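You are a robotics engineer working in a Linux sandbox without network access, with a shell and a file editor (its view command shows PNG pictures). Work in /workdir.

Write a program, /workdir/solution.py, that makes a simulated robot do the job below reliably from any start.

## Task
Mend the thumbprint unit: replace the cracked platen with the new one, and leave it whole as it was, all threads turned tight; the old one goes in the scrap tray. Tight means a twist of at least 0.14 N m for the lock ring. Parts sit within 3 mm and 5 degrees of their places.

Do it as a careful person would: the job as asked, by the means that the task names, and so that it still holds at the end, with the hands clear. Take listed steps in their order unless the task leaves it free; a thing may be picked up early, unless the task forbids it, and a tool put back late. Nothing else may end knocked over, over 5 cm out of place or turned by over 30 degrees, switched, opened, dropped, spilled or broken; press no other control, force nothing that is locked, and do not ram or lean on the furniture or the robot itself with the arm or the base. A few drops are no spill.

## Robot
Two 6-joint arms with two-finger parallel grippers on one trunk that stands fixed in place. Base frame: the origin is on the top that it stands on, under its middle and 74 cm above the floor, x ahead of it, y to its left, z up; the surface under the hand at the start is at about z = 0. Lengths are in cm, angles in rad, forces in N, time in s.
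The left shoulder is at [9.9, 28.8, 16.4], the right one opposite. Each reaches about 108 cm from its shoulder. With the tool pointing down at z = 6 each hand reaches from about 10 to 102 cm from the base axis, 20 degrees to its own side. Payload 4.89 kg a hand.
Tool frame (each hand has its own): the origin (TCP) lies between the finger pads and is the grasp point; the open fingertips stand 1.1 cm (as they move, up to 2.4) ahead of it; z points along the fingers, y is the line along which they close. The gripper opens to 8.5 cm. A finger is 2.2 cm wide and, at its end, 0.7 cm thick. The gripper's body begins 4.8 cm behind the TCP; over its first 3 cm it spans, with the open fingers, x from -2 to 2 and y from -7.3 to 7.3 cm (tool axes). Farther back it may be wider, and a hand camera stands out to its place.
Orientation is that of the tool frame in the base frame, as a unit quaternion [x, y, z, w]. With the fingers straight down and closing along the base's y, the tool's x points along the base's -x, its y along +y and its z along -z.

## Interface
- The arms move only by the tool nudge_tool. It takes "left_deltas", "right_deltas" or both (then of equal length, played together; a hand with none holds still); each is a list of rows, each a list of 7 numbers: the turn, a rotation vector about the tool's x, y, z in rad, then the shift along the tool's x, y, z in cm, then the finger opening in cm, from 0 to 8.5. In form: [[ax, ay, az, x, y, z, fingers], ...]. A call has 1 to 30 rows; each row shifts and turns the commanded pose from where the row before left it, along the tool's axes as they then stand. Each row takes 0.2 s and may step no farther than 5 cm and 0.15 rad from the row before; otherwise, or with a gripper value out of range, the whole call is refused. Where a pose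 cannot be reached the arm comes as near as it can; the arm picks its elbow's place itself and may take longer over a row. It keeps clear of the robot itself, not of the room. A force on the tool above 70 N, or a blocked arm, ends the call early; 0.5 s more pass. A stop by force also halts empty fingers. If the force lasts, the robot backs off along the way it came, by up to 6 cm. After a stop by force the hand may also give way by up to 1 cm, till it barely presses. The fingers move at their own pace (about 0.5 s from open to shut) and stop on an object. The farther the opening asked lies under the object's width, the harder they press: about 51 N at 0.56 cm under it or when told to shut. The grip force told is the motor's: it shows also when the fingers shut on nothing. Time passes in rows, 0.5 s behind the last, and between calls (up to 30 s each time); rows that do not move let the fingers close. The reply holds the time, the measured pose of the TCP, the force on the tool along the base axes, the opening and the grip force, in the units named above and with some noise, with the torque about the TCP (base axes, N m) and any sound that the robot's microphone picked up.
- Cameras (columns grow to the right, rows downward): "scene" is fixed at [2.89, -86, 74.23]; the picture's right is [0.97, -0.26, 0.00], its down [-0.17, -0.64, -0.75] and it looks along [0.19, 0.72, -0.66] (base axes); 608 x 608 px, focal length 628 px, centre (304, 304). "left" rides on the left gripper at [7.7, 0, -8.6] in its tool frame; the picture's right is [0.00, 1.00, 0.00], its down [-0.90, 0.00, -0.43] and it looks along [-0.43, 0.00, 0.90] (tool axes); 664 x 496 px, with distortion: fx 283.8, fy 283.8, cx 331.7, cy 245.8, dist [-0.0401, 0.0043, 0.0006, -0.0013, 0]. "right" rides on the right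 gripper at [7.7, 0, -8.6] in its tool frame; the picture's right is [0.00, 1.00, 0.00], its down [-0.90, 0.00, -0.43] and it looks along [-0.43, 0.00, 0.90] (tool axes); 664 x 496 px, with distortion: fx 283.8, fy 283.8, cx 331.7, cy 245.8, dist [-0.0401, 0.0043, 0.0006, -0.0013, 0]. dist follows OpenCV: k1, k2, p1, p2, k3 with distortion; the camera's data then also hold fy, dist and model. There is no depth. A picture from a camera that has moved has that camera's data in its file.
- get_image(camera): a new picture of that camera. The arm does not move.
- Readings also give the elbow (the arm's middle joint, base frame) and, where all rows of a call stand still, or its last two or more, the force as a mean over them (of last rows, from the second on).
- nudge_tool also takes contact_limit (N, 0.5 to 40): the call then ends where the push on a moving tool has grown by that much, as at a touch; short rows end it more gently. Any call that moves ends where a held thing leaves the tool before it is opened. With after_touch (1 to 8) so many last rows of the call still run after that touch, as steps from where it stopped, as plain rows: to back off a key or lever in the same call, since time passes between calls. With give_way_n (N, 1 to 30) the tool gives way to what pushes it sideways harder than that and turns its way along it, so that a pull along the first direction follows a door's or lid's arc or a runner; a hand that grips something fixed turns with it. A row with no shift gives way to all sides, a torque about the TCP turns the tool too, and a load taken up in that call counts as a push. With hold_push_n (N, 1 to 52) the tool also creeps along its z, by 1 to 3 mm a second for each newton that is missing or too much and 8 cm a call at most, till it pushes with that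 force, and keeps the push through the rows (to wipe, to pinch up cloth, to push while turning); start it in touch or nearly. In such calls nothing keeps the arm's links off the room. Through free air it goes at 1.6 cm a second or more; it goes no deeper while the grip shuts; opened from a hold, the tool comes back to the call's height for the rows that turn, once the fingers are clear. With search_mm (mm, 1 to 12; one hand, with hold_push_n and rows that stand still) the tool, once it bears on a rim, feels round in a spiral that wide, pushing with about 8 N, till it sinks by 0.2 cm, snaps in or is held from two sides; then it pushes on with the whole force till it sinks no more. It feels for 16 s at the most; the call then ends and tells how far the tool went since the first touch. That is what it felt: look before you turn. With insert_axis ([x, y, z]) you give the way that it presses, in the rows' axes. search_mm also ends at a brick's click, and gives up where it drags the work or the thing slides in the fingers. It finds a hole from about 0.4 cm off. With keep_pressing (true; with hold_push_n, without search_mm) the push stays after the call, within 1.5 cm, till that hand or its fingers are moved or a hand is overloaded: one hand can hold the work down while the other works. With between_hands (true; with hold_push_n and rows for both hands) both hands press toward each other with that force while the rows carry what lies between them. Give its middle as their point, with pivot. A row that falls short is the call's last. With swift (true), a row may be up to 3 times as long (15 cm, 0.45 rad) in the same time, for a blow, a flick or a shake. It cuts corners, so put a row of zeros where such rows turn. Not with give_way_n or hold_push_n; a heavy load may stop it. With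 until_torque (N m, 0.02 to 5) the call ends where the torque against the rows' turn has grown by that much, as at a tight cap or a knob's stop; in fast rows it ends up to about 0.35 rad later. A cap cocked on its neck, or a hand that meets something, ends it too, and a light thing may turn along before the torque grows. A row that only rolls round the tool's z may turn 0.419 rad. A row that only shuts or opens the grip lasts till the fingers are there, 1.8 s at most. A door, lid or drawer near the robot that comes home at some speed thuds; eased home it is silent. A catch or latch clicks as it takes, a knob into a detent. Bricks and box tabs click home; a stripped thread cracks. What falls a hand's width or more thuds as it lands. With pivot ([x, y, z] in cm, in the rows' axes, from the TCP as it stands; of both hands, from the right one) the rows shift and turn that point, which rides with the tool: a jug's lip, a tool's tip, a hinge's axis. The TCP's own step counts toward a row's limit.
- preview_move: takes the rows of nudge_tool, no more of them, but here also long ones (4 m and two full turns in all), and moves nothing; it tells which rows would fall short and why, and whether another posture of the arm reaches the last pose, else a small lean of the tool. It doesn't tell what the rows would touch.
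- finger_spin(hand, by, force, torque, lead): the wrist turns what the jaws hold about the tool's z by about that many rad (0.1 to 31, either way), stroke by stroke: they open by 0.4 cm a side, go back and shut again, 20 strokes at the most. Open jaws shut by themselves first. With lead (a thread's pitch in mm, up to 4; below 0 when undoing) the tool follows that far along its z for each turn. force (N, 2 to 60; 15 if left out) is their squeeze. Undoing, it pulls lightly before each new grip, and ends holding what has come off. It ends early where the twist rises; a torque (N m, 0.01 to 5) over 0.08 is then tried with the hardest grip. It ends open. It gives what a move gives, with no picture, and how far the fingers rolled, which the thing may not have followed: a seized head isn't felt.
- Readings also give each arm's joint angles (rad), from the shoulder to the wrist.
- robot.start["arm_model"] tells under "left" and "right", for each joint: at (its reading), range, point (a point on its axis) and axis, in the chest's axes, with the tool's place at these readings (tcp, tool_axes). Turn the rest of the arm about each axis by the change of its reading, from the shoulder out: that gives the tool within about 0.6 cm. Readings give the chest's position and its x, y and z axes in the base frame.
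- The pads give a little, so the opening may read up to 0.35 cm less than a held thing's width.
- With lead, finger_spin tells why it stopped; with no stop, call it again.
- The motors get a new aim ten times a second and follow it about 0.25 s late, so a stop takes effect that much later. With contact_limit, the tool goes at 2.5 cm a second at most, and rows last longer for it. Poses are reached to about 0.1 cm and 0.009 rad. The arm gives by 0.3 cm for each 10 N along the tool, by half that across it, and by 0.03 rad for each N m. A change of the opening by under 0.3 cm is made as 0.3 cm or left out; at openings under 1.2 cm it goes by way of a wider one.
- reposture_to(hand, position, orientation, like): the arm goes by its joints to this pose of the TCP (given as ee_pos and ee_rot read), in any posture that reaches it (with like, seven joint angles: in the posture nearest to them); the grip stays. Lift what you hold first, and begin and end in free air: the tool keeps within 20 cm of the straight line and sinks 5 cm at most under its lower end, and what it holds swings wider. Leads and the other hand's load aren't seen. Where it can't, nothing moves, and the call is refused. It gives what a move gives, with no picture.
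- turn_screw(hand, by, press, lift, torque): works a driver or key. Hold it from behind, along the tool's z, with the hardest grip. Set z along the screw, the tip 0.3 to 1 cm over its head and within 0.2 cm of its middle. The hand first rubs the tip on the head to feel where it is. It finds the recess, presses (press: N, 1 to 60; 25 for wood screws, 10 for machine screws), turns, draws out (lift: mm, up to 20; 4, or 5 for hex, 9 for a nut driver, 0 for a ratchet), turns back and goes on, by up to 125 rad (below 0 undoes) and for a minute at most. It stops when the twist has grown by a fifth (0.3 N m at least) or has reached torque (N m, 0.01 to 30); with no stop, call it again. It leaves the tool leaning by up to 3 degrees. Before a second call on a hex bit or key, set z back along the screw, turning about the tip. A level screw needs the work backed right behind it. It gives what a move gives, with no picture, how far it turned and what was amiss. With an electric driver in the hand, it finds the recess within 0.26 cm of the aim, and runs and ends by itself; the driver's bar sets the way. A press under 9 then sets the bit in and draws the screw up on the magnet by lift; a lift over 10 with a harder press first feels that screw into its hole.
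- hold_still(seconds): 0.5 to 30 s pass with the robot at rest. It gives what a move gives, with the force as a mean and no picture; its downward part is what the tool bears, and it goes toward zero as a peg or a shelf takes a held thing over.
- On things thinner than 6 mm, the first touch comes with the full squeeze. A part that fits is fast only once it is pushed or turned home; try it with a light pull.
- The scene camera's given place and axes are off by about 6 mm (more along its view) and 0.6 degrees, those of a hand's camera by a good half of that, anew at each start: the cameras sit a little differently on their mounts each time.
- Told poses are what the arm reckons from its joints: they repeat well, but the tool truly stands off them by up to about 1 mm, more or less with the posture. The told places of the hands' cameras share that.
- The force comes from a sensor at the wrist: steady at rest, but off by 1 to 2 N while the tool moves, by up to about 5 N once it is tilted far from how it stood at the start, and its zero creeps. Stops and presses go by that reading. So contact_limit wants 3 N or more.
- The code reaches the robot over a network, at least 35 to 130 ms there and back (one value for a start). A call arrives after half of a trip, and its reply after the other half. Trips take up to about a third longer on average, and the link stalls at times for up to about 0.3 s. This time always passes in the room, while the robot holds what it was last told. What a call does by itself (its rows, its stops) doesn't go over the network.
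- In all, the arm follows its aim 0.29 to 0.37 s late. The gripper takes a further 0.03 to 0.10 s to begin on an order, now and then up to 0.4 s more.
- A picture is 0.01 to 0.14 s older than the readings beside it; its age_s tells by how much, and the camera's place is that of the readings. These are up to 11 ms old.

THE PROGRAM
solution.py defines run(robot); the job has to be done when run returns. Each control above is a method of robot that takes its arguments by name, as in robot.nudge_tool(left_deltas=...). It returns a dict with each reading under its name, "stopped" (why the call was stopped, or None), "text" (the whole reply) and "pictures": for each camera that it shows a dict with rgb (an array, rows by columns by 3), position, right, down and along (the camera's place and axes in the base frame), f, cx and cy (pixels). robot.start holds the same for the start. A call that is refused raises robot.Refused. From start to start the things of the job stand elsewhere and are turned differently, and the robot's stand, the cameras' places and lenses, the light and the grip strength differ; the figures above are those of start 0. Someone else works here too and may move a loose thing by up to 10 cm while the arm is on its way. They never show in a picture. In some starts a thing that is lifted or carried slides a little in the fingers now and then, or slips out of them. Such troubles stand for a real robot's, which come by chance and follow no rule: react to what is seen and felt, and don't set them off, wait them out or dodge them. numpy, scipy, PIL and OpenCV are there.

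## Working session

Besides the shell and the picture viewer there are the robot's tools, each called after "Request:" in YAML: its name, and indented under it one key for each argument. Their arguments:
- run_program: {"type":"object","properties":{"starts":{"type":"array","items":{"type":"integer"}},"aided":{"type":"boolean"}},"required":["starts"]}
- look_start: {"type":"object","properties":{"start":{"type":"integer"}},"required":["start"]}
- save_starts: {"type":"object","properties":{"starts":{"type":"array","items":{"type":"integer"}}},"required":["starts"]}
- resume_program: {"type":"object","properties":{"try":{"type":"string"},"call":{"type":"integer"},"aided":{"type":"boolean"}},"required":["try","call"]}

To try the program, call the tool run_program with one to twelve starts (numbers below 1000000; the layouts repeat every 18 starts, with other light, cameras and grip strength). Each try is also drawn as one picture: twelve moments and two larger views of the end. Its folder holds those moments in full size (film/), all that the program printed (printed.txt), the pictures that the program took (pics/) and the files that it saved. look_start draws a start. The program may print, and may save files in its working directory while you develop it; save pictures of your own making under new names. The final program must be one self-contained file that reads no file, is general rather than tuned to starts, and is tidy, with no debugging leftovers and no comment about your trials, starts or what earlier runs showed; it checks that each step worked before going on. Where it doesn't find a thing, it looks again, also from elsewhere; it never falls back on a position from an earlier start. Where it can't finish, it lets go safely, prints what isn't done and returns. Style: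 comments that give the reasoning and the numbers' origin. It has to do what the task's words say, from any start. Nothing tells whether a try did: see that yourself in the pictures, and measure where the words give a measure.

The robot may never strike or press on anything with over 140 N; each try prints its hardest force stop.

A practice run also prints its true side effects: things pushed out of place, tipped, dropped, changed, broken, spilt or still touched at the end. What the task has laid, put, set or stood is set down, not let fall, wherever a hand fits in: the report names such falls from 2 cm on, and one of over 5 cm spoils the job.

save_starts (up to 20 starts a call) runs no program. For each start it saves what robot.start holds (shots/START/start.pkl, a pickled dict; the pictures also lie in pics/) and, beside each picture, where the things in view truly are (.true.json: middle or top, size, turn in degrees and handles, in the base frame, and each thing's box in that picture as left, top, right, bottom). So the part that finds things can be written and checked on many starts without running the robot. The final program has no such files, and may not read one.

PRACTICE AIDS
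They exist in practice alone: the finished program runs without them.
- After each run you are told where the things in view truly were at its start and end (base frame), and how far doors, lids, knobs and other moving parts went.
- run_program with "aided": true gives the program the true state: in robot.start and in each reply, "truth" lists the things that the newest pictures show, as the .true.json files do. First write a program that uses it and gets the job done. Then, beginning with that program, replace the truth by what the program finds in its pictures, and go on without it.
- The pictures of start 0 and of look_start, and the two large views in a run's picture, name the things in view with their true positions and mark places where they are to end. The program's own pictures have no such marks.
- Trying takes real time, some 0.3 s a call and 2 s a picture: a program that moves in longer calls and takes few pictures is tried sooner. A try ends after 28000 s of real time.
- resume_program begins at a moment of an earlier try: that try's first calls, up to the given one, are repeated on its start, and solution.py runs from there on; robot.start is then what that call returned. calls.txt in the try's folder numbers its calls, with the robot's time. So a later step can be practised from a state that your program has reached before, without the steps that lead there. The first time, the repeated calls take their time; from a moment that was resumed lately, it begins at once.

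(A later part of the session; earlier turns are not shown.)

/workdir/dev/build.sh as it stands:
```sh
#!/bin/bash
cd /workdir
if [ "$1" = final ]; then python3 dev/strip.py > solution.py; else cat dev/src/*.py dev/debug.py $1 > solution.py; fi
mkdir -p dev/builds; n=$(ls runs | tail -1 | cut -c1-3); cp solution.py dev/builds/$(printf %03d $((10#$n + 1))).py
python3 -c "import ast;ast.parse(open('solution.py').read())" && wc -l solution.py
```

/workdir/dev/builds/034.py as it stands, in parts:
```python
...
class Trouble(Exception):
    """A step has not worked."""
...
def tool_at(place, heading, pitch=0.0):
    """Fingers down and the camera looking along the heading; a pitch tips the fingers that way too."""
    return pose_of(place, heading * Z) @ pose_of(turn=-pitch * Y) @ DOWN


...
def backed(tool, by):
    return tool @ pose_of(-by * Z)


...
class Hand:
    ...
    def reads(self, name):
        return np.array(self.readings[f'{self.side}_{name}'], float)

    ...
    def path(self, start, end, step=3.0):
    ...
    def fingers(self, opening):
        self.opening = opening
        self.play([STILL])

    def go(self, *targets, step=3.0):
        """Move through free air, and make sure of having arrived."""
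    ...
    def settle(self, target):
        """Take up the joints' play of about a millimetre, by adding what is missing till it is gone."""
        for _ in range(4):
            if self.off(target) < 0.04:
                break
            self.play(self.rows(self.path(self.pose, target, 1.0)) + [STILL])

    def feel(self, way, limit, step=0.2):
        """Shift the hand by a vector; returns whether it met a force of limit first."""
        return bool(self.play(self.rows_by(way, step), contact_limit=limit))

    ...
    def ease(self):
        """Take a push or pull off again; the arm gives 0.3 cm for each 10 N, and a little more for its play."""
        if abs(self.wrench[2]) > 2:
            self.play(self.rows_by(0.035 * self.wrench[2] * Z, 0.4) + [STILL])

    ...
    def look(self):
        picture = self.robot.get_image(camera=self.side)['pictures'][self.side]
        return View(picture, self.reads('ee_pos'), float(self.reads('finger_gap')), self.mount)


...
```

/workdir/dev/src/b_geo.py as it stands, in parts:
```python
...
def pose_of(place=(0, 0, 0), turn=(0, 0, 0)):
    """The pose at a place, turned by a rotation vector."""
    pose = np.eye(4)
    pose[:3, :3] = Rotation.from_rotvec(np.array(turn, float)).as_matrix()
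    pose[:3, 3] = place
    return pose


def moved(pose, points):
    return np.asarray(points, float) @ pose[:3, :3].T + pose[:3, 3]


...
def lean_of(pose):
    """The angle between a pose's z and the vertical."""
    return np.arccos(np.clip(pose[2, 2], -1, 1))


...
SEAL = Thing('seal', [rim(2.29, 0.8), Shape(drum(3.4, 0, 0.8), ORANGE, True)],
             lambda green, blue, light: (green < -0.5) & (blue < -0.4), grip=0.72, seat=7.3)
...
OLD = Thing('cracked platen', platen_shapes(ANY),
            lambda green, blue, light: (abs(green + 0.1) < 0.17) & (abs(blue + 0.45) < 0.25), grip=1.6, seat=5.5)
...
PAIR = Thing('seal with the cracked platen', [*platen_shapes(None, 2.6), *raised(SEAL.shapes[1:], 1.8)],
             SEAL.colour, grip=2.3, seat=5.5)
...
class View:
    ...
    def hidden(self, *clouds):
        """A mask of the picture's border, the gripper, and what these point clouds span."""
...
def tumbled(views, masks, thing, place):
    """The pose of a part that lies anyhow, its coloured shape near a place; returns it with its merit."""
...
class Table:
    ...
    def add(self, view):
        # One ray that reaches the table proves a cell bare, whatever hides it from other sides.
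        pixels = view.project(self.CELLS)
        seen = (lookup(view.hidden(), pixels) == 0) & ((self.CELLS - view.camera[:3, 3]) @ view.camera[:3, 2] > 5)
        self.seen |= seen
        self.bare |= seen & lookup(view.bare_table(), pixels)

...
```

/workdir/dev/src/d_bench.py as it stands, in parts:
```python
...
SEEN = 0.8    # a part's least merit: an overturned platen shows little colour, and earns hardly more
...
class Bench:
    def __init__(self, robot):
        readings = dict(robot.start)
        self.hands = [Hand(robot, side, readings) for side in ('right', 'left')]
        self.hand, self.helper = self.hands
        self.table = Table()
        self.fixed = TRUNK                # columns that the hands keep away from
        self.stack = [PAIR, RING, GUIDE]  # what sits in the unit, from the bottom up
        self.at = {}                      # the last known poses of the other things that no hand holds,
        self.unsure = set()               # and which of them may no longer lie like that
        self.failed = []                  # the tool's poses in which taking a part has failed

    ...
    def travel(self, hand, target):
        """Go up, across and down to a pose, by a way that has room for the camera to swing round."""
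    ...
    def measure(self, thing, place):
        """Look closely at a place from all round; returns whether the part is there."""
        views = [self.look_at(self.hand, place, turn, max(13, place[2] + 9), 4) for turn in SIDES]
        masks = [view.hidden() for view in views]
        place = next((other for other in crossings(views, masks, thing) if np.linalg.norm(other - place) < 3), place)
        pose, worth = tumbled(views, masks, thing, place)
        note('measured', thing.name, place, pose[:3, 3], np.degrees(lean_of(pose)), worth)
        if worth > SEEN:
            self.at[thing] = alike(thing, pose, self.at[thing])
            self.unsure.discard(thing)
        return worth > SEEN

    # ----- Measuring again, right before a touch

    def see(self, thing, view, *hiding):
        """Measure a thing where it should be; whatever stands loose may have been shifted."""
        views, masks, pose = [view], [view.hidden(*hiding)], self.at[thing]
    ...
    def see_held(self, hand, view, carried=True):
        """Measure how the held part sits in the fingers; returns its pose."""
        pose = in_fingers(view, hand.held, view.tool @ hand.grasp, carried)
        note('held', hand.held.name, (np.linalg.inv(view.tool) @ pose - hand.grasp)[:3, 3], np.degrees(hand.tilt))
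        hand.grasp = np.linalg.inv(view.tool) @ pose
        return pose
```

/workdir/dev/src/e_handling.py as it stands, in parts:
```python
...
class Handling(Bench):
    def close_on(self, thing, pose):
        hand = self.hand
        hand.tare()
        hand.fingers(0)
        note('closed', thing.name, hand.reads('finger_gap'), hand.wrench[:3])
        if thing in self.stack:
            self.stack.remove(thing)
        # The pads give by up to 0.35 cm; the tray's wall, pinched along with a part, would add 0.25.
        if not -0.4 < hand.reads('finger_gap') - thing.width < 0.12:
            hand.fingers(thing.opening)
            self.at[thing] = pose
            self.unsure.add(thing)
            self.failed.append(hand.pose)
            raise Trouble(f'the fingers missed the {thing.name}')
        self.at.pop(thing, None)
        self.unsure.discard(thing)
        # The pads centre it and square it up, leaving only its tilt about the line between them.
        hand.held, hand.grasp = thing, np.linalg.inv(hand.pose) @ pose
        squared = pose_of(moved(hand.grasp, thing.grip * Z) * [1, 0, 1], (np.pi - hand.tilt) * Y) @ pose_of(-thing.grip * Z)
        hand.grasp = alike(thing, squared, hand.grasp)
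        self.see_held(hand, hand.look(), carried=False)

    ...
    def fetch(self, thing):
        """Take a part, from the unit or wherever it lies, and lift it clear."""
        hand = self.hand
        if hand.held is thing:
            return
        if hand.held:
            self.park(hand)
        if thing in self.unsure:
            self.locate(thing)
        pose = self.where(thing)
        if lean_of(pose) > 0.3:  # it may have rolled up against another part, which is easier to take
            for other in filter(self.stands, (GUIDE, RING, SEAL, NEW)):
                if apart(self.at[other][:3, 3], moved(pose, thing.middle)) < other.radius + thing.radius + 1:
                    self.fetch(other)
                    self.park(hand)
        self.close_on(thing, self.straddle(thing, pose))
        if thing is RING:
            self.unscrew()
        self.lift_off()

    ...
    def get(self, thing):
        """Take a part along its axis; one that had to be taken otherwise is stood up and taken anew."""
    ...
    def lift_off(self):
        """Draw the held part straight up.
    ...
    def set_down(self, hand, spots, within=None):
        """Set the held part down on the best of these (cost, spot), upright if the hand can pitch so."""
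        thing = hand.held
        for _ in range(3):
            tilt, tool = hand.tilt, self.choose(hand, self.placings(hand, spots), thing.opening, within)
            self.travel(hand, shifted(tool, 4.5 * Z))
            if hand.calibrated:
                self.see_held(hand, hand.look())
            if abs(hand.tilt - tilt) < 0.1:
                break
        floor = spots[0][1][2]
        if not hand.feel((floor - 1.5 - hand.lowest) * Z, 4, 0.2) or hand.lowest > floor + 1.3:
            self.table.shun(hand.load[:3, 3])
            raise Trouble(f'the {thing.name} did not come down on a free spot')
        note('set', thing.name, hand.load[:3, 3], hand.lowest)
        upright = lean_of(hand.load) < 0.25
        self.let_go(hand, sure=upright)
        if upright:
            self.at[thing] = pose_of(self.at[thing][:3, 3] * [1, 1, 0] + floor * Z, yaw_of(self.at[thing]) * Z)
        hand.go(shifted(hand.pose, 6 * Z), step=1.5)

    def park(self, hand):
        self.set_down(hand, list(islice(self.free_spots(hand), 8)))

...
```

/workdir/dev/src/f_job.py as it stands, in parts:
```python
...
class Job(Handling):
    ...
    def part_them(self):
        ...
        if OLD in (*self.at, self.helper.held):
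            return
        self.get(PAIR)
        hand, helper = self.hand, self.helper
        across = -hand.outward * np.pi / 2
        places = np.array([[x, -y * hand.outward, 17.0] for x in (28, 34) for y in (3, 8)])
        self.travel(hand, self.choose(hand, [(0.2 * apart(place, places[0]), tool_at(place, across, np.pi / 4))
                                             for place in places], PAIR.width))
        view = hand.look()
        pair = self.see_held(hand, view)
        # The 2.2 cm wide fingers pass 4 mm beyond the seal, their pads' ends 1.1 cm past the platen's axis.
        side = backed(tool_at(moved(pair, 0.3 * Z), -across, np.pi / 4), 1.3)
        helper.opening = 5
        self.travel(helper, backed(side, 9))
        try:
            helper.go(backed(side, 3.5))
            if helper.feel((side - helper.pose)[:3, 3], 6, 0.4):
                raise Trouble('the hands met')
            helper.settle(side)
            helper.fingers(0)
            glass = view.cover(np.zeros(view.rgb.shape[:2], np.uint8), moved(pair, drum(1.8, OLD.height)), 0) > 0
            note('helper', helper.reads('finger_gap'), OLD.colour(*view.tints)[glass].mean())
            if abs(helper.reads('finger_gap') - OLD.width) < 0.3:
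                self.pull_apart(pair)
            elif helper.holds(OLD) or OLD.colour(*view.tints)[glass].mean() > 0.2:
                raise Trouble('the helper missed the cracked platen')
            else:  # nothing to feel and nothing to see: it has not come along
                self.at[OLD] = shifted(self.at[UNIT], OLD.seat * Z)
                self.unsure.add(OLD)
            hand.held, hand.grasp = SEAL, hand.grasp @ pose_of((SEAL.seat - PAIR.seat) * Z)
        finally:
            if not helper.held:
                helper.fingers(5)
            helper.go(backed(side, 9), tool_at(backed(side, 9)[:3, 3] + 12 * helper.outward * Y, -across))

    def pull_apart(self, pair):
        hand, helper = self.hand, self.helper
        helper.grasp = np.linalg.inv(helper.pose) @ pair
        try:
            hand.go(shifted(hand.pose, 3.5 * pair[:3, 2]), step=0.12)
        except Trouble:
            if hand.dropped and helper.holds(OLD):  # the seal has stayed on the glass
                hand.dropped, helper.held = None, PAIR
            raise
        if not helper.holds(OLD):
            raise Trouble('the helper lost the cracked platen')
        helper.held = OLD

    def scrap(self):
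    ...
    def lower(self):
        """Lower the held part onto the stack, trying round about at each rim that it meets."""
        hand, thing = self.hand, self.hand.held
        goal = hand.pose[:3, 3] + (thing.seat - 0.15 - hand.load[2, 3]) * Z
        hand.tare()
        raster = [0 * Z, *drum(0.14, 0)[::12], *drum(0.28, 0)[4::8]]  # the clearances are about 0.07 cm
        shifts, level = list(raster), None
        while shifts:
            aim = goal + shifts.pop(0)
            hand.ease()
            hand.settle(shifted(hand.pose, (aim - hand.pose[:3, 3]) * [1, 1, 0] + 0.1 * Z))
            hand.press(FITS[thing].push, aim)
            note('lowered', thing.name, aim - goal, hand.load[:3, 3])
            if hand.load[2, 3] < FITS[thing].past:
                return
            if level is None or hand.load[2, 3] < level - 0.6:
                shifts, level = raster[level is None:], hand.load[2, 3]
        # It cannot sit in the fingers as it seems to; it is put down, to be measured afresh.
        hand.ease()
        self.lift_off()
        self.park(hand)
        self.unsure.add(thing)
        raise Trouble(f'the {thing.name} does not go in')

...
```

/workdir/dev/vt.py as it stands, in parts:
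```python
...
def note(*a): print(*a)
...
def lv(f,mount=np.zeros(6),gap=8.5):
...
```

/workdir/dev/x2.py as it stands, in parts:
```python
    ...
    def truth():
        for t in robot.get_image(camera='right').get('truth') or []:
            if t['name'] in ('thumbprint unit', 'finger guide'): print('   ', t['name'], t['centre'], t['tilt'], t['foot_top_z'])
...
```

```bash
cd /workdir && python3 - <<'E'
def sub(f,a,b):
    s=open(f).read(); assert s.count(a)==1,(f,a,s.count(a)); open(f,'w').write(s.replace(a,b))
e='dev/src/e_handling.py'; f='dev/src/f_job.py'; d='dev/src/d_bench.py'
sub(e,'''        """Take a part, from the unit or wherever it lies, and lift it clear."""
        hand = self.hand
        if hand.held is thing:
''','''        """Take a part, from the unit or wherever it lies, and lift it clear.

        One that may not sit in the fingers as it seems to is put down first, and measured afresh.
        """
        hand = self.hand
        if hand.held is thing and thing not in self.unsure:
''')
sub(f,'''        # It cannot sit in the fingers as it seems to; it is put down, to be measured afresh.
        hand.ease()
        self.lift_off()
        self.park(hand)
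        self.unsure.add(thing)
''','''        self.unsure.add(thing)
''')
sub(f,'''                raise Trouble('the helper missed the cracked platen')
''','''                self.unsure.add(PAIR)
                raise Trouble('the helper missed the cracked platen')
''')
sub(d,'''        self.at = {}                      # the last known poses of the other things that no hand holds,
        self.unsure = set()               # and which of them may no longer lie like that
''','''        self.at = {}                      # the last known poses of the other things that no hand holds
        self.unsure = set()               # the things whose poses are in doubt
''')
E
cat > /tmp/v3.py <<'E'
exec(open('/workdir/dev/vt.py').read())
import time
for d,ns,th,place in (('034_start125',range(49,53),PAIR,[28.82,12.89,1.54]),):
    vs=[lv(f'runs/{d}/v{n:03d}.pkl',None) for n in ns]; t=time.time()
    pose,w=tumbled(vs,[v.hidden() for v in vs],th,np.array(place)); print(pose[:3,3],np.degrees(lean_of(pose)),w,time.time()-t)
E
python3 /tmp/v3.py; export OMP_NUM_THREADS=1 OPENBLAS_NUM_THREADS=1; (timeout 560 python3 dev/t13.py 0 033 034 > /tmp/m0.txt & timeout 560 python3 dev/t13.py 1 033 034 > /tmp/m1.txt; wait); cat /tmp/m0.txt /tmp/m1.txt | sort | cut -c1-120
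```

```text
[27.915 10.844  3.039] 135.3851062026583 1.585286898135049 3.672808885574341
033_start112 44 new plate was 1.78/  1 now 1.78/  1 [ 11.3 -15.7   1.7] err 0.1 tilt 0
033_start112 55 new plate was 1.75/  2 now 1.75/  2 [ 11.6 -15.8   1.7] err 0.1 tilt 0
033_start112 71 seal      was 1.53/  1 now 1.53/  0 [ 35.8 -10.    0.5] err 0.1 tilt 0
033_start112 86 lock ring was 1.80/  0 now 1.79/  0 [39.9  7.6  1.5] err 0.1 tilt 0
033_start113 226 cracked p was 0.37/ 29 now 0.48/ 41 [ 31.  -12.1   3.1] -
033_start113 267 cracked p was 0.42/ 43 now 0.50/ 45 [ 31.4 -12.5   2.2] -
033_start113 296 cracked p was 0.37/ 95 now 0.16/166 [ 31.8 -12.9   1. ] -
033_start113 38 seal      was 0.39/ 23 now 0.37/ 49 [21.6  1.8  6.6] -
033_start113 42 seal      was 1.68/ 90 now 1.68/ 90 [28.6 -2.9  1.7] -
033_start113 53 seal      was 1.69/ 90 now 1.69/ 90 [ 11.9 -12.    1.7] -
033_start113 64 cracked p was 0.40/ 98 now 0.54/146 [ 30.8 -12.9   2.3] -
033_start113 84 cracked p was 0.90/178 now 0.96/179 [ 9.  20.6  1.5] -
033_start114 114 cracked p was 0.49/ 42 now 0.58/ 52 [44.5 -7.   4.2] err 13.1 tilt 180
033_start114 122 cracked p was 0.54/ 83 now 0.52/164 [45.5 -5.6  1.7] err 11.8 tilt 180
033_start114 291 cracked p was 0.17/ 84 now 0.22/ 94 [ 76.  -11.9   3.9] err 39.5 tilt 180
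033_start114 295 cracked p was 0.21/175 now 0.27/159 [ 74.3 -16.3   2. ] err 40.1 tilt 180
033_start114 34 lock ring was 1.73/ 90 now 1.73/ 90 [47.9 -0.1  2.2] err 0.1 tilt 90
033_start114 370 lock ring was 1.55/ 90 now 1.56/ 90 [44.9 -6.6  2.2] err 0.1 tilt 90
033_start114 380 lock ring was 1.58/ 90 now 1.57/ 90 [44.9 -6.6  2.1] err 0.0 tilt 90
033_start114 390 lock ring was 1.57/ 90 now 1.57/ 90 [44.9 -6.6  2.1] err 0.0 tilt 90
033_start114 400 lock ring was 1.52/ 90 now 1.52/ 90 [44.9 -6.6  2.1] err 0.1 tilt 90
033_start114 410 lock ring was 1.55/ 90 now 1.55/ 90 [44.9 -6.6  2.2] err 0.1 tilt 90
033_start114 420 lock ring was 1.57/ 90 now 1.58/ 90 [44.9 -6.6  2.1] err 0.0 tilt 90
033_start114 430 lock ring was 1.54/ 90 now 1.54/ 90 [44.9 -6.6  2.1] err 0.0 tilt 90
033_start114 440 lock ring was 1.53/ 90 now 1.55/ 90 [44.9 -6.6  2.1] err 0.1 tilt 90
033_start114 49 seal with was 1.31/  3 now 0.51/  3 [28.1  3.8 -0.3] err 12.5 tilt 180
033_start114 61 seal      was 1.50/  0 now 1.50/  0 [30.4  9.4  0.5] err 0.1 tilt 0
033_start114 72 cracked p was 0.39/ 88 now 0.58/ 16 [28.9 -5.2  5.4] err 15.9 tilt 180
033_start114 76 cracked p was 0.54/ 94 now 0.62/135 [45.2 -6.8  3.4] err 13.0 tilt 180
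033_start114 80 cracked p was 1.08/178 now 1.09/178 [40.3  5.1  1.5] err 0.1 tilt 180
033_start114 98 cracked p was 0.44/ 73 now 0.50/151 [44.6 -7.6  1.6] err 13.4 tilt 180
033_start115 170 cracked p was 0.39/ 62 now 0.47/ 61 [ 25.8 -16.1   3.2] err 97.3 tilt 90
033_start115 43 cracked p was 0.43/ 99 now 0.54/144 [ 25.6 -17.9   2.4] err 97.0 tilt 90
033_start115 55 cracked p was 0.39/108 now 0.43/ 85 [ 36.6 -22.7   3.1] err 92.4 tilt 90
033_start115 80 cracked p was 0.55/ 40 now 0.56/146 [ 25.2 -17.4   2.4] err 97.2 tilt 90
033_start118 235 cracked p was 0.20/ 88 now 0.26/102 [-19.2  19.9   2.4] err 51.6 tilt 0
033_start118 296 seal      was 1.54/  1 now 1.54/  0 [ 1.9 15.1  0.4] err 0.1 tilt 0
033_start118 325 finger gu was 0.54/ 88 now 0.51/ 91 [15.2 15.2  5.8] err 30.9 tilt 90
033_start118 333 finger gu was 1.75/ 90 now 1.78/ 90 [44.7  6.1  2.8] err 0.1 tilt 90
033_start118 344 finger gu was 1.77/ 90 now 1.80/ 90 [27.9  4.   2.8] err 0.1 tilt 90
033_start118 41 cracked p was 0.81/  6 now 1.71/  1 [ 20.7 -12.9   2.1] err 0.1 tilt 0
033_start118 45 cracked p was 0.33/ 89 now 0.33/ 84 [30.1 20.2  2.9] err 34.5 tilt 0
033_start118 53 cracked p was 0.47/ 91 now 0.56/ 42 [29.5 22.   2.1] err 36.1 tilt 0
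033_start118 65 cracked p was 0.23/ 50 now 0.23/111 [29.6 19.2  4.3] err 33.4 tilt 0
033_start119 104 finger gu was 0.40/ 88 now 0.39/ 87 [ 32.4 -15.1   6.3] -
033_start119 120 finger gu was 0.34/ 69 now 0.31/113 [ 29.4 -11.6   9.2] -
033_start119 136 finger gu was 0.23/ 65 now -0.30/164 [28.6 13.5  1.6] -
033_start119 144 finger gu was 0.40/ 40 now 0.35/178 [ 32.3 -12.1   1.7] -
033_start119 165 finger gu was 1.44/  1 now 1.68/180 [ 39.8 -30.    1.9] -
033_start119 191 seal      was 1.50/  0 now 1.50/  0 [ 14.5 -14.8   0.4] err 0.1 tilt 0
033_start119 202 cracked p was 0.38/167 now 0.61/150 [47.3 -9.3  2.1] err 112.8 tilt 90
033_start119 210 cracked p was 0.42/101 now 0.56/ 44 [48.6 -9.8  2.2] err 113.3 tilt 90
033_start119 214 cracked p was 0.21/ 91 now -0.05/ 96 [ 48.9 -14.3   0.8] err 115.9 tilt 90
033_start119 23 finger gu was 0.55/ 39 now -0.60/134 [ 31.7 -16.7   0.7] -
033_start119 267 cracked p was 0.44/ 95 now 0.50/145 [ 48.9 -10.1   2.4] err 113.7 tilt 90
033_start119 27 finger gu was 0.45/ 91 now 0.45/160 [ 31.6 -13.3   5.8] -
033_start119 31 finger gu was 0.24/ 42 now 0.27/139 [ 66.2 -13.1   3.3] -
033_start119 47 finger gu was 0.44/ 63 now 0.39/ 20 [ 32.7 -11.5   3.3] -
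033_start119 59 finger gu was 0.39/ 91 now -0.18/  1 [24.9 15.4  0.7] -
033_start119 67 finger gu was 0.45/ 41 now 0.46/ 20 [ 30.7 -15.1   3.3] -
033_start120 103 cracked p was 1.75/ 89 now 1.68/ 89 [38.  12.1  1.4] err 0.1 tilt 90
033_start120 38 seal with was 0.27/ 97 now 0.28/ 99 [18.6 24.2  2.6] err 15.3 tilt 90
033_start120 42 seal with was 1.40/  4 now 0.67/  0 [26.9 -5.9 -0.2] err 19.1 tilt 90
033_start120 54 seal      was 1.46/  1 now 1.46/  0 [28.4 10.5  0.5] err 0.1 tilt 180
033_start120 65 seal      was 1.51/  0 now 1.51/  0 [22.2  8.1  0.5] err 0.1 tilt 180
033_start120 78 cracked p was 0.44/ 99 now 0.62/ 19 [13.3  6.6  5.5] err 19.9 tilt 90
033_start120 82 cracked p was 1.75/ 90 now 1.68/ 89 [31.2 14.3  1.4] err 0.1 tilt 90
033_start122 112 seal      was 1.52/  1 now 1.52/  1 [34.9 -1.9  0.5] err 0.1 tilt 0
033_start122 40 cracked p was 1.25/  5 now 1.56/  0 [18.7 15.7  2.1] err 0.1 tilt 0
033_start122 51 cracked p was 1.17/ 88 now 1.47/ 88 [21.2  8.1  1.9] err 0.1 tilt 90
033_start122 90 cracked p was 1.16/ 90 now 1.49/ 90 [22.8  7.6  1.8] err 0.1 tilt 90
033_start123 108 new plate was 1.80/ 89 now 1.81/ 90 [ 26.1 -18.2   1.4] err 0.1 tilt 90
033_start123 38 seal      was 1.49/  1 now 1.49/  0 [37.  -6.   0.4] err 0.0 tilt 0
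033_start123 49 cracked p was 1.68/ 89 now 1.64/ 89 [14.  15.   1.4] err 0.0 tilt 90
033_start123 61 cracked p was 1.30/ 90 now 1.60/ 90 [32.2 23.7  1.8] err 0.1 tilt 90
033_start123 87 new plate was 1.71/ 89 now 1.71/ 89 [ 12.9 -19.9   1.4] err 0.1 tilt 90
033_start123 97 new plate was 1.74/ 88 now 1.75/ 89 [ 12.9 -19.9   1.4] err 0.1 tilt 90
034_start124 107 lock ring was 1.83/  0 now 1.83/  0 [46.1 -2.   1.4] err 0.1 tilt 0
034_start124 121 lock ring was 1.81/  0 now 1.82/  0 [45.9 -2.   1.4] err 0.1 tilt 0
034_start124 137 lock ring was 1.82/  0 now 1.81/  0 [45.9 -2.   1.4] err 0.0 tilt 0
034_start124 151 lock ring was 1.82/  0 now 1.82/  0 [46.  -2.1  1.4] err 0.0 tilt 0
034_start124 166 lock ring was 1.81/  0 now 1.82/  0 [46.  -2.   1.4] err 0.1 tilt 0
034_start124 180 lock ring was 1.82/  0 now 1.83/  0 [46.1 -2.1  1.4] err 0.1 tilt 0
034_start124 43 new plate was 1.71/  0 now 1.69/  1 [ 12.8 -13.6   1.6] err 0.1 tilt 0
034_start124 57 new plate was 1.84/ 51 now 1.83/ 51 [ 31.  -10.9   7.6] err 0.1 tilt 52
034_start124 78 lock ring was 1.76/180 now 1.77/180 [ 41.3 -10.6   1.5] err 0.1 tilt 180
034_start124 89 lock ring was 1.73/ 90 now 1.75/ 90 [ 36.3 -26.6   2.2] err 0.1 tilt 90
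034_start125 102 cracked p was 0.56/ 39 now 0.56/ 41 [32.9 -6.1  3.2] err 10.4 tilt 180
034_start125 23 finger gu was 0.33/ 90 now -0.35/ 66 [29.4 19.7  1.8] err 19.8 tilt 0
034_start125 27 finger gu was 1.68/  0 now 1.67/  0 [19.2  3.5  7.1] err 0.0 tilt 0
034_start125 393 cracked p was 0.59/ 46 now 0.56/ 46 [33.5 -5.7  2.2] err 9.7 tilt 180
034_start125 409 seal      was 0.39/ 91 now 0.40/ 91 [28.6 29.9  1.6] err 27.4 tilt 179
034_start125 417 seal      was 0.64/ 16 now 0.62/ 23 [36.   3.6  0.9] err 0.1 tilt 179
034_start125 421 seal      was 0.39/ 91 now 0.39/ 90 [31.1 30.   1.6] err 26.8 tilt 179
034_start125 437 seal      was 0.40/ 91 now 0.39/ 77 [35.5 30.   1.8] err 26.4 tilt 179
034_start125 450 seal      was 0.35/ 84 now 0.35/ 77 [27.6 22.   3.3] err 20.4 tilt 179
034_start125 462 seal      was 0.39/ 77 now 0.30/ 95 [27.5 27.4  1.9] err 25.3 tilt 179
034_start125 474 seal      was 0.38/ 52 now 0.36/ 53 [28.3 29.2  3.6] err 26.9 tilt 179
034_start125 511 seal      was 0.39/ 58 now 0.43/ 63 [29.3 30.6  1.6] err 27.8 tilt 179
034_start125 52 seal with was 0.98/ 38 now 1.59/135 [28.3 11.9  1.9] err 0.0 tilt 135
034_start125 560 seal      was 0.38/ 90 now 0.38/ 90 [27.5 18.9  1.5] err 17.5 tilt 179
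034_start125 601 seal      was 0.43/ 63 now 0.42/ 64 [36.1 28.7  3.1] err 25.2 tilt 179
034_start125 637 seal      was 0.25/ 45 now 0.08/ 68 [32.2 30.6  1.1] err 27.2 tilt 179
034_start125 66 cracked p was 0.62/ 45 now 0.54/143 [33.  -5.9  2.3] err 10.0 tilt 180
034_start125 691 seal      was 0.27/ 75 now -0.05/ 62 [35.3 30.9  0.8] err 27.3 tilt 179
034_start125 70 cracked p was 0.65/  5 now 0.61/  5 [19.3  3.5  5.4] err 17.3 tilt 180
034_start125 82 cracked p was 0.22/ 72 now 0.27/138 [25.4  0.  10.9] err 14.7 tilt 180
034_start126 23 finger gu was 1.58/  0 now 1.58/  0 [15.6  0.4  7.1] err 0.1 tilt 0
034_start127 23 finger gu was 1.76/  0 now 1.76/  0 [ 26.2 -21.4   1.9] err 0.0 tilt 0
034_start127 45 lock ring was 1.44/  0 now 1.44/  0 [24.  -4.5  7.5] err 0.1 tilt 0
034_start128 34 lock ring was 1.77/180 now 1.79/180 [  5.2 -13.8   1.5] -
034_start128 45 lock ring was 1.75/ 91 now 1.75/ 91 [35.7  7.1  2.2] err 0.1 tilt 90
034_start128 59 seal with was 1.50/  1 now 1.49/  1 [ 7.6 17.2  1.6] err 0.1 tilt 0
034_start128 83 cracked p was 1.59/ 89 now 1.60/ 89 [  8.  -14.1   1.3] err 0.1 tilt 90
034_start130 48 seal      was 1.48/  0 now 1.48/  0 [ 32.8 -12.7   0.5] err 0.1 tilt 0
034_start131 36 lock ring was 1.80/180 now 1.80/180 [20.7 -9.6  1.5] -
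034_start131 47 lock ring was 1.79/ 90 now 1.78/ 90 [ 31.1 -12.5   2.2] err 0.0 tilt 90
034_start131 60 lock ring was 1.79/  0 now 1.79/  0 [29.3 -9.8  1.4] err 0.1 tilt 0
034_start132 34 lock ring was 1.65/ 90 now 1.65/ 90 [48.   0.7  2.2] err 0.1 tilt 90
034_start132 48 seal with was 1.57/ 83 now 1.58/ 83 [21.6  6.2  1.6] err 0.1 tilt 83
034_start132 58 seal with was 1.60/ 83 now 1.58/ 83 [21.6  6.2  1.6] err 0.1 tilt 83
034_start132 68 seal with was 1.62/ 83 now 1.63/ 83 [21.6  6.2  1.6] err 0.1 tilt 83
034_start132 78 seal with was 1.40/ 86 now 1.40/ 87 [23.4  7.5  1.6] err 0.1 tilt 84
034_start134 69 finger gu was 1.70/  1 now 1.70/  1 [  5.  -13.4   1.9] err 0.1 tilt 0
034_start135 46 new plate was 1.77/ 90 now 1.77/ 90 [ 24.8 -11.8   1.4] err 0.1 tilt 90
034_start135 63 new plate was 1.83/ 28 now 1.84/ 28 [ 25.4 -10.    2.1] err 0.1 tilt 28
034_start135 76 seal      was 1.52/  0 now 1.52/  1 [24.9 -7.1  0.5] err 0.1 tilt 0
```

```bash
cd /workdir && python3 - <<'E'
def sub(f,a,b):
    s=open(f).read(); assert s.count(a)==1,(f,a,s.count(a)); open(f,'w').write(s.replace(a,b))
e='dev/src/e_handling.py'; f='dev/src/f_job.py'; d='dev/src/d_bench.py'
sub(d,'''        note('measured', thing.name, place, pose[:3, 3], np.degrees(lean_of(pose)), worth)
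        if worth > SEEN:
''','''        note('measured', thing.name, place, pose[:3, 3], np.degrees(lean_of(pose)), worth)
        if thing is PAIR:  # a fall may knock the platen out of the seal
            seal, alone = tumbled(views, masks, SEAL, place)
            note('alone', alone)
            if alone > max(worth, SEEN):
                self.at[OLD], self.at[SEAL] = self.at.pop(PAIR), seal
                self.unsure.add(OLD)
                raise Trouble('the seal lies there without the cracked platen')
        if worth > SEEN:
''')
s=open(f).read()
i=s.index('        view = hand.look()\n        pair = self.see_held(hand, view)'); j=s.index('        finally:')
s=s[:i]+'''        pair = self.see_held(hand, hand.look())
        # The 2.2 cm wide fingers pass 4 mm beyond the seal, their pads' ends 1.1 cm past the platen's axis.
        side = backed(tool_at(moved(pair, 0.3 * Z), -across, np.pi / 4), 1.3)
        helper.opening = 5
        self.travel(helper, backed(side, 9))
        self.unsure.add(PAIR)  # if anything fails from here on, it is to be measured afresh
        try:
            helper.go(backed(side, 3.5))
            if helper.feel((side - helper.pose)[:3, 3], 6, 0.4):
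                raise Trouble('the hands met')
            helper.settle(side)
            helper.fingers(0)
            note('helper', helper.reads('finger_gap'))
            if abs(helper.reads('finger_gap') - OLD.width) > 0.3:
                raise Trouble('the helper missed the cracked platen')
            self.pull_apart(pair)
'''+s[j:]
open(f,'w').write(s)
sub(f,'''        helper.held = OLD
''','''        helper.held, hand.held, hand.grasp = OLD, SEAL, hand.grasp @ pose_of((SEAL.seat - PAIR.seat) * Z)
''')
sub(e,"hand.feel((floor - 1.5 - hand.lowest) * Z, 4, 0.2)","hand.feel((floor - 2.2 - hand.lowest) * Z, 4, 0.2)")
E
cat > /tmp/v3.py <<'E'
exec(open('/workdir/dev/vt.py').read())
import glob,re
for f in sorted(glob.glob('runs/0[2-9]*_start*/log.txt')):
    vs=[]
    for l in open(f):
        m=re.search(r' v(\d{3}) ', l)
        if m: vs.append(int(m[1]))
        m=re.search(r' measured seal with the cracked platen \[([^\]]*)\]', l)
        if m and os.path.exists(f'{f[:-8]}/v{vs[-1]:03d}.pkl'):
            views=[lv(f'{f[:-8]}/v{n:03d}.pkl',None) for n in vs[-4:]]; ms=[v.hidden() for v in views]; place=np.array(m[1].split(),float)
            r=[tumbled(views,ms,th,place) for th in (PAIR,SEAL)]
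            t=[next((v.truth[k]['centre'] for v in views if 'centre' in v.truth.get(k,{})),None) for k in ('platen seal','cracked platen')]
            print(f[5:-8],vs[-1],'pair %.2f/%3.0f seal %.2f/%3.0f'%(r[0][1],np.degrees(lean_of(r[0][0])),r[1][1],np.degrees(lean_of(r[1][0]))),place,*t)
E
python3 /tmp/v3.py; sed -n '/def part_them/,/def scrap(/p' dev/src/f_job.py
```

```text
027_start2 37 pair 1.63/ 54 seal 1.39/ 54 [22.73 -6.01  8.16] [22.8, -6.3, 7.9] [22.6, -5.8, 7.5]
032_start107 39 pair 1.70/ 81 seal 1.41/ 81 [39.97 16.91  2.41] [40.0, 16.9, 1.7] [40.5, 16.8, 1.6]
032_start107 50 pair 1.73/ 82 seal 1.31/ 82 [36.06  6.04  2.32] [36.1, 6.0, 1.7] [35.7, 5.6, 1.6]
033_start114 49 pair 0.51/  3 seal 1.48/  0 [28.06  3.81  0.64] [28.1, 3.8, 0.4] [40.4, 5.1, 1.6]
033_start120 38 pair 0.28/ 99 seal 0.30/ 91 [17.69 25.19  2.89] [26.9, -5.9, 0.4] [29.0, 13.0, 1.4]
033_start120 42 pair 0.67/  0 seal 1.54/  1 [26.91 -5.91  0.64] [26.9, -5.9, 0.4] [29.0, 13.0, 1.4]
034_start125 52 pair 1.59/135 seal 0.83/ 42 [28.82 12.89  1.54] [28.5, 12.3, 1.4] [28.3, 11.9, 1.9]
034_start128 59 pair 1.49/  1 seal 1.26/  2 [ 7.65 17.14  1.43] [7.6, 17.1, 2.2] [7.6, 17.1, 1.6]
034_start132 48 pair 1.58/ 83 seal 1.19/ 78 [21.16  5.86  2.38] [21.2, 5.8, 1.7] [21.7, 6.2, 1.6]
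034_start132 58 pair 1.58/ 83 seal 1.17/ 76 [21.17  5.86  2.38] [21.2, 5.8, 1.7] [21.7, 6.2, 1.6]
034_start132 68 pair 1.63/ 83 seal 1.24/105 [21.15  5.86  2.39] [21.2, 5.8, 1.7] [21.7, 6.2, 1.6]
034_start132 78 pair 1.40/ 87 seal 1.15/ 97 [22.81  7.79  2.46] [22.8, 7.6, 1.7] [23.5, 7.5, 1.6]
    def part_them(self):
        """Lift out the seal, and pull the cracked platen out of it with the other hand.

        The hands meet at a right angle, each pitched 45 degrees toward the other: the helper takes the
        platen's foot from the side, and the working hand draws the seal off along its fingers.
        """
        if OLD in (*self.at, self.helper.held):
            return
        self.get(PAIR)
        hand, helper = self.hand, self.helper
        across = -hand.outward * np.pi / 2
        places = np.array([[x, -y * hand.outward, 17.0] for x in (28, 34) for y in (3, 8)])
        self.travel(hand, self.choose(hand, [(0.2 * apart(place, places[0]), tool_at(place, across, np.pi / 4))
                                             for place in places], PAIR.width))
        pair = self.see_held(hand, hand.look())
        # The 2.2 cm wide fingers pass 4 mm beyond the seal, their pads' ends 1.1 cm past the platen's axis.
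        side = backed(tool_at(moved(pair, 0.3 * Z), -across, np.pi / 4), 1.3)
        helper.opening = 5
        self.travel(helper, backed(side, 9))
        self.unsure.add(PAIR)  # if anything fails from here on, it is to be measured afresh
        try:
            helper.go(backed(side, 3.5))
            if helper.feel((side - helper.pose)[:3, 3], 6, 0.4):
                raise Trouble('the hands met')
            helper.settle(side)
            helper.fingers(0)
            note('helper', helper.reads('finger_gap'))
            if abs(helper.reads('finger_gap') - OLD.width) > 0.3:
                raise Trouble('the helper missed the cracked platen')
            self.pull_apart(pair)
        finally:
            if not helper.held:
                helper.fingers(5)
            helper.go(backed(side, 9), tool_at(backed(side, 9)[:3, 3] + 12 * helper.outward * Y, -across))

    def pull_apart(self, pair):
        hand, helper = self.hand, self.helper
        helper.grasp = np.linalg.inv(helper.pose) @ pair
        try:
            hand.go(shifted(hand.pose, 3.5 * pair[:3, 2]), step=0.12)
        except Trouble:
            if hand.dropped and helper.holds(OLD):  # the seal has stayed on the glass
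                hand.dropped, helper.held = None, PAIR
            raise
        if not helper.holds(OLD):
            raise Trouble('the helper lost the cracked platen')
        helper.held, hand.held, hand.grasp = OLD, SEAL, hand.grasp @ pose_of((SEAL.seat - PAIR.seat) * Z)

    def scrap(self):
```

```bash
cd /workdir && dev/build.sh
```

```text
1563 solution.py
```

Request:
run_program:
  starts: [124,136,137,138,139,140,141,142,143,144,145,146]
  aided: true

```text
start 124: the program ran to its end; ended at 901 s after 694 calls; force stops 0; side effects: none; picture: runs/035_start124/film.png
truly, at the start (base frame, cm): thumbprint unit middle [31.8, -10.6, 3.2], turned -6.0 degrees; platen middle [12.9, -10.9, 1.6], turned 151.0 degrees; lock ring middle [31.8, -10.6, 7.0], turned -6.0 degrees; finger guide middle [31.8, -10.6, 6.9], turned -6.0 degrees; cracked platen middle [31.8, -10.6, 7.1], turned -6.0 degrees; scrap tray top [27.0, 19.0, 0.4], turned -90.0 degrees; leaflet middle [56.3, -41.5, 13.3], turned -92.0 degrees; scrap tray middle [27.0, 19.0, 1.4], turned -90.0 degrees
truly, at the end (base frame, cm): thumbprint unit middle [31.7, -10.7, 3.2], turned -6.0 degrees; platen middle [31.6, -10.7, 7.1], turned 167.0 degrees; platen seal middle [31.6, -10.7, 7.7], turned -96.0 degrees; lock ring middle [31.7, -10.7, 7.0], turned 92.0 degrees; finger guide middle [31.7, -10.7, 6.9], turned -6.0 degrees; cracked platen middle [27.2, 19.0, 1.8], turned 68.0 degrees; scrap tray top [27.0, 19.0, 0.4], turned -90.0 degrees; leaflet middle [56.3, -41.5, 13.3], turned -92.0 degrees; scrap tray middle [27.0, 19.0, 1.4], turned -90.0 degrees
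The unit is mended.
time 900.9 calls 694 pics 65

start 136: the program ran to its end; ended at 885 s after 718 calls; force stops 0; side effects: none; picture: runs/035_start136/film.png
truly, at the start (base frame, cm): thumbprint unit middle [15.3, 15.0, 3.2], turned 110.0 degrees; platen middle [4.5, 8.9, 1.6], turned -3.0 degrees; finger guide middle [15.3, 15.0, 6.9], turned 110.0 degrees; cracked platen middle [15.3, 15.0, 7.1], turned 110.0 degrees; scrap tray top [22.6, -11.3, 0.4], turned 135.0 degrees; scrap tray middle [22.6, -11.3, 1.4], turned 135.0 degrees
truly, at the end (base frame, cm): thumbprint unit middle [15.1, 15.1, 3.2], turned 109.0 degrees; platen middle [15.1, 15.2, 7.1], turned 8.0 degrees; lock ring middle [15.1, 15.1, 7.0], turned 151.0 degrees; finger guide middle [15.1, 15.1, 6.9], turned 109.0 degrees; cracked platen middle [22.6, -11.1, 1.8], turned -51.0 degrees; scrap tray top [22.6, -11.3, 0.4], turned 135.0 degrees
The unit is mended.
time 884.9 calls 718 pics 67

start 137: the program ran to its end; ended at 916 s after 763 calls; force stops 0; side effects: none; picture: runs/035_start137/film.png
truly, at the start (base frame, cm): thumbprint unit middle [31.6, -13.3, 3.2], turned -69.0 degrees; platen middle [23.5, -36.3, 1.6], turned 110.0 degrees; finger guide middle [31.6, -13.3, 6.9], turned -69.0 degrees; cracked platen middle [31.6, -13.3, 7.1], turned -69.0 degrees; scrap tray top [27.0, 19.0, 0.4], turned -90.0 degrees; leaflet middle [53.7, -41.5, 13.3], turned -90.0 degrees
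truly, at the end (base frame, cm): thumbprint unit middle [31.5, -13.3, 3.2], turned -69.0 degrees; platen middle [31.5, -13.4, 7.1], turned 107.0 degrees; platen seal middle [31.5, -13.4, 7.7], turned -159.0 degrees; lock ring middle [31.5, -13.3, 7.0], turned -17.0 degrees; finger guide middle [31.5, -13.3, 6.9], turned -69.0 degrees; cracked platen middle [26.6, 19.1, 1.8], turned -113.0 degrees; scrap tray top [27.0, 19.0, 0.4], turned -90.0 degrees; leaflet middle [53.7, -41.5, 13.3], turned -90.0 degrees; scrap tray middle [27.0, 19.0, 1.4], turned -90.0 degrees
The unit is mended.
time 915.9 calls 763 pics 69

start 138: the program ran to its end; ended at 880 s after 698 calls; force stops 0; side effects: none; picture: runs/035_start138/film.png
truly, at the start (base frame, cm): thumbprint unit middle [13.4, 6.8, 3.2], turned -106.0 degrees; platen middle [28.7, 1.8, 1.6], turned 12.0 degrees; finger guide middle [13.4, 6.8, 6.9], turned -106.0 degrees; cracked platen middle [13.4, 6.8, 7.1], turned -106.0 degrees; scrap tray top [22.0, 29.0, 0.4], turned -90.0 degrees; scrap tray middle [22.0, 29.0, 1.4], turned -90.0 degrees; leaflet middle [42.7, -32.8, 13.3], turned -77.0 degrees
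truly, at the end (base frame, cm): thumbprint unit middle [13.4, 6.7, 3.2], turned -106.0 degrees; platen middle [13.4, 6.6, 7.1], turned 11.0 degrees; platen seal middle [13.4, 6.6, 7.7], turned 141.0 degrees; finger guide middle [13.4, 6.7, 6.9], turned -106.0 degrees; cracked platen middle [22.2, 29.1, 1.8], turned 46.0 degrees; scrap tray top [22.0, 29.0, 0.4], turned -90.0 degrees; leaflet middle [42.7, -32.8, 13.3], turned -77.0 degrees; scrap tray middle [22.0, 29.0, 1.4], turned -90.0 degrees
The unit is mended.
time 879.8 calls 698 pics 66

start 139: the program ran to its end; ended at 996 s after 775 calls; force stops 0; side effects: none; picture: runs/035_start139/film.png
truly, at the start (base frame, cm): thumbprint unit middle [20.7, 3.1, 3.2], turned -68.0 degrees; platen middle [31.8, -26.2, 1.6], turned -120.0 degrees; finger guide middle [20.7, 3.1, 6.9], turned -68.0 degrees; cracked platen middle [20.7, 3.1, 7.1], turned -68.0 degrees; scrap tray top [32.0, 24.0, 0.4], turned -90.0 degrees; leaflet middle [49.8, -34.0, 13.3], turned -83.0 degrees
truly, at the end (base frame, cm): thumbprint unit middle [20.6, 2.9, 3.2], turned -68.0 degrees; platen middle [20.6, 2.9, 7.1], turned -125.0 degrees; platen seal middle [20.6, 2.9, 7.7], turned 71.0 degrees; finger guide middle [20.6, 2.9, 6.9], turned -68.0 degrees; cracked platen middle [31.5, 27.1, 1.8], turned 88.0 degrees; scrap tray top [32.0, 26.9, 0.4], turned -79.0 degrees; leaflet middle [49.8, -34.0, 13.3], turned -83.0 degrees; scrap tray middle [32.0, 26.9, 1.4], turned -79.0 degrees
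Trouble: the seal with the cracked platen slipped out of the fingers
The unit is mended.
time 995.9 calls 775 pics 81

start 140: the program ran to its end; ended at 909 s after 764 calls; force stops 0; side effects: none; picture: runs/035_start140/film.png
truly, at the start (base frame, cm): thumbprint unit middle [14.7, -8.9, 3.2], turned -95.0 degrees; platen middle [27.7, -9.3, 1.6], turned 50.0 degrees; lock ring middle [14.7, -8.9, 7.0], turned -95.0 degrees; finger guide middle [14.7, -8.9, 6.9], turned -95.0 degrees; cracked platen middle [14.7, -8.9, 7.1], turned -95.0 degrees; scrap tray top [22.0, 14.0, 0.4], turned -90.0 degrees; leaflet middle [45.9, -43.6, 13.3], turned -104.0 degrees
truly, at the end (base frame, cm): thumbprint unit middle [14.6, -9.0, 3.2], turned -95.0 degrees; platen middle [14.5, -9.0, 7.1], turned 44.0 degrees; platen seal middle [14.6, -9.0, 7.7], turned 163.0 degrees; lock ring middle [14.6, -9.0, 7.0], turned -18.0 degrees; finger guide middle [14.6, -9.0, 6.9], turned -95.0 degrees; cracked platen middle [22.1, 14.7, 1.8], turned -126.0 degrees; scrap tray top [22.0, 14.0, 0.4], turned -90.0 degrees; leaflet middle [45.9, -43.6, 13.3], turned -104.0 degrees
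Trouble: the seal slipped out of the fingers
The unit is mended.
time 908.9 calls 764 pics 77

start 141: the program ran to its end; ended at 1252 s after 1001 calls; force stops 0; side effects: none; picture: runs/035_start141/film.png
truly, at the start (base frame, cm): thumbprint unit middle [22.5, 0.4, 3.2], turned -10.0 degrees; platen middle [15.4, -27.4, 1.6], turned 29.0 degrees; lock ring middle [22.5, 0.4, 7.0], turned -10.0 degrees; finger guide middle [22.5, 0.4, 6.9], turned -10.0 degrees; cracked platen middle [22.5, 0.4, 7.1], turned -10.0 degrees; scrap tray top [32.0, 24.0, 0.4], turned -90.0 degrees; leaflet middle [49.4, -32.2, 13.3], turned -104.0 degrees; scrap tray middle [32.0, 24.0, 1.4], turned -90.0 degrees
truly, at the end (base frame, cm): thumbprint unit middle [22.4, 0.2, 3.2], turned -10.0 degrees; platen middle [22.4, 0.2, 7.1], turned 22.0 degrees; lock ring middle [22.4, 0.2, 7.0], turned -80.0 degrees; finger guide middle [22.4, 0.2, 6.9], turned -11.0 degrees; cracked platen middle [32.0, 24.2, 1.8], turned -100.0 degrees; scrap tray top [32.0, 24.0, 0.4], turned -90.0 degrees; leaflet middle [49.4, -32.2, 13.3], turned -104.0 degrees; scrap tray middle [32.0, 24.0, 1.4], turned -90.0 degrees
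Trouble: the lock ring is not where it was
Trouble: the lock ring does not go in
The unit is mended.
time 1252.1 calls 1001 pics 97

start 142: the program ran to its end; ended at 894 s after 746 calls; force stops 0; side effects: none; picture: runs/035_start142/film.png
truly, at the start (base frame, cm): thumbprint unit middle [31.8, -10.6, 3.2], turned -6.0 degrees; platen middle [13.0, -10.9, 1.6], turned 151.0 degrees; finger guide middle [31.8, -10.6, 6.9], turned -6.0 degrees; cracked platen middle [31.8, -10.6, 7.1], turned -6.0 degrees; scrap tray top [27.0, 19.0, 0.4], turned -90.0 degrees; leaflet middle [56.3, -41.5, 13.3], turned -92.0 degrees; scrap tray middle [27.0, 19.0, 1.4], turned -90.0 degrees
truly, at the end (base frame, cm): thumbprint unit middle [31.7, -10.7, 3.2], turned -6.0 degrees; platen middle [31.7, -10.8, 7.1], turned 147.0 degrees; platen seal middle [31.7, -10.8, 7.7], turned -95.0 degrees; lock ring middle [31.7, -10.7, 7.0], turned 49.0 degrees; finger guide middle [31.7, -10.7, 6.9], turned -6.0 degrees; cracked platen middle [26.7, 19.1, 1.8], turned 68.0 degrees; scrap tray top [27.0, 19.0, 0.4], turned -90.0 degrees; leaflet middle [56.3, -41.5, 13.3], turned -92.0 degrees; scrap tray middle [27.0, 19.0, 1.4], turned -90.0 degrees
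Trouble: the lock ring is not where it was
The unit is mended.
time 894.1 calls 746 pics 77

start 143: the program ran to its end; ended at 837 s after 693 calls; force stops 0; side effects: none; picture: runs/035_start143/film.png
truly, at the start (base frame, cm): thumbprint unit middle [19.3, 3.5, 3.2], turned -115.0 degrees; platen middle [35.9, -18.2, 1.6], turned 66.0 degrees; finger guide middle [19.3, 3.5, 6.9], turned -115.0 degrees; cracked platen middle [19.3, 3.5, 7.1], turned -115.0 degrees; scrap tray top [32.0, 24.0, 0.4], turned -90.0 degrees; leaflet middle [55.3, -37.3, 13.3], turned -96.0 degrees; scrap tray middle [32.0, 24.0, 1.4], turned -90.0 degrees
truly, at the end (base frame, cm): thumbprint unit middle [19.2, 3.4, 3.2], turned -115.0 degrees; platen middle [19.2, 3.4, 7.1], turned 64.0 degrees; platen seal middle [19.3, 3.5, 7.7], turned 157.0 degrees; lock ring middle [19.2, 3.4, 7.0], turned -48.0 degrees; finger guide middle [19.2, 3.4, 6.9], turned -115.0 degrees; cracked platen middle [32.2, 24.0, 1.8], turned -100.0 degrees; scrap tray top [32.0, 24.0, 0.4], turned -90.0 degrees; leaflet middle [55.3, -37.3, 13.3], turned -96.0 degrees; scrap tray middle [32.0, 24.0, 1.4], turned -90.0 degrees
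The unit is mended.
time 836.7 calls 693 pics 66

start 144: the program ran to its end; ended at 1091 s after 818 calls; force stops 0; side effects: none; picture: runs/035_start144/film.png
truly, at the start (base frame, cm): thumbprint unit middle [15.6, 0.4, 3.2], turned -126.0 degrees; platen middle [24.9, -15.1, 1.6], turned -26.0 degrees; finger guide middle [15.6, 0.4, 6.9], turned -126.0 degrees; cracked platen middle [15.6, 0.4, 7.1], turned -126.0 degrees; leaflet middle [50.8, -33.1, 13.3], turned -89.0 degrees
truly, at the end (base frame, cm): thumbprint unit middle [15.5, 0.2, 3.2], turned -126.0 degrees; platen middle [15.4, 0.2, 7.1], turned -43.0 degrees; platen seal middle [15.4, 0.2, 7.7], turned 121.0 degrees; finger guide middle [15.5, 0.2, 6.9], turned -126.0 degrees; cracked platen middle [21.8, 28.8, 1.8], turned 46.0 degrees; scrap tray top [22.0, 29.0, 0.4], turned -90.0 degrees; leaflet middle [50.8, -33.1, 13.3], turned -89.0 degrees; scrap tray middle [22.0, 29.0, 1.4], turned -90.0 degrees
Trouble: the finger guide slipped out of the fingers
Trouble: the finger guide slipped out of the fingers
The unit is mended.
time 1091.0 calls 818 pics 88

start 145: the program ran to its end; ended at 933 s after 735 calls; force stops 0; side effects: none; picture: runs/035_start145/film.png
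truly, at the start (base frame, cm): thumbprint unit middle [24.0, -4.5, 3.2], turned -31.0 degrees; platen middle [35.2, -17.4, 1.6], turned -25.0 degrees; lock ring middle [24.0, -4.5, 7.0], turned -31.0 degrees; finger guide middle [24.0, -4.5, 6.9], turned -31.0 degrees; cracked platen middle [24.0, -4.5, 7.1], turned -31.0 degrees; scrap tray top [27.0, 19.0, 0.4], turned -90.0 degrees; leaflet middle [49.1, -36.3, 13.3], turned -89.0 degrees; scrap tray middle [27.0, 19.0, 1.4], turned -90.0 degrees
truly, at the end (base frame, cm): thumbprint unit middle [23.9, -4.5, 3.2], turned -31.0 degrees; platen middle [24.0, -4.5, 7.1], turned -34.0 degrees; platen seal middle [23.9, -4.5, 7.7], turned -124.0 degrees; lock ring middle [23.9, -4.5, 7.0], turned 53.0 degrees; finger guide middle [23.9, -4.5, 6.9], turned -31.0 degrees; cracked platen middle [27.3, 18.7, 1.8], turned -113.0 degrees; scrap tray top [27.0, 19.0, 0.4], turned -90.0 degrees; leaflet middle [49.1, -36.3, 13.3], turned -89.0 degrees; scrap tray middle [27.0, 19.0, 1.4], turned -90.0 degrees
The unit is mended.
time 932.6 calls 735 pics 66

start 146: the program ran to its end; ended at 896 s after 784 calls; force stops 0; side effects: none; picture: runs/035_start146/film.png
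truly, at the start (base frame, cm): thumbprint unit middle [22.3, -5.1, 3.2], turned -98.0 degrees; platen middle [35.9, -18.4, 1.6], turned -102.0 degrees; finger guide middle [22.3, -5.1, 6.9], turned -98.0 degrees; cracked platen middle [22.3, -5.1, 7.1], turned -98.0 degrees; scrap tray top [17.0, 19.0, 0.4], turned -90.0 degrees; leaflet middle [42.6, -44.8, 13.3], turned -99.0 degrees
truly, at the end (base frame, cm): thumbprint unit middle [22.2, -5.2, 3.2], turned -98.0 degrees; platen seal middle [22.2, -5.3, 7.7], turned 151.0 degrees; lock ring middle [22.2, -5.2, 7.0], turned -23.0 degrees; finger guide middle [22.2, -5.2, 6.9], turned -98.0 degrees; cracked platen middle [17.2, 18.7, 1.8], turned -33.0 degrees; scrap tray top [17.0, 19.0, 0.4], turned -90.0 degrees; leaflet middle [42.6, -44.8, 13.3], turned -99.0 degrees
Trouble: the new platen is not where it was
The unit is mended.
time 895.9 calls 784 pics 77
```

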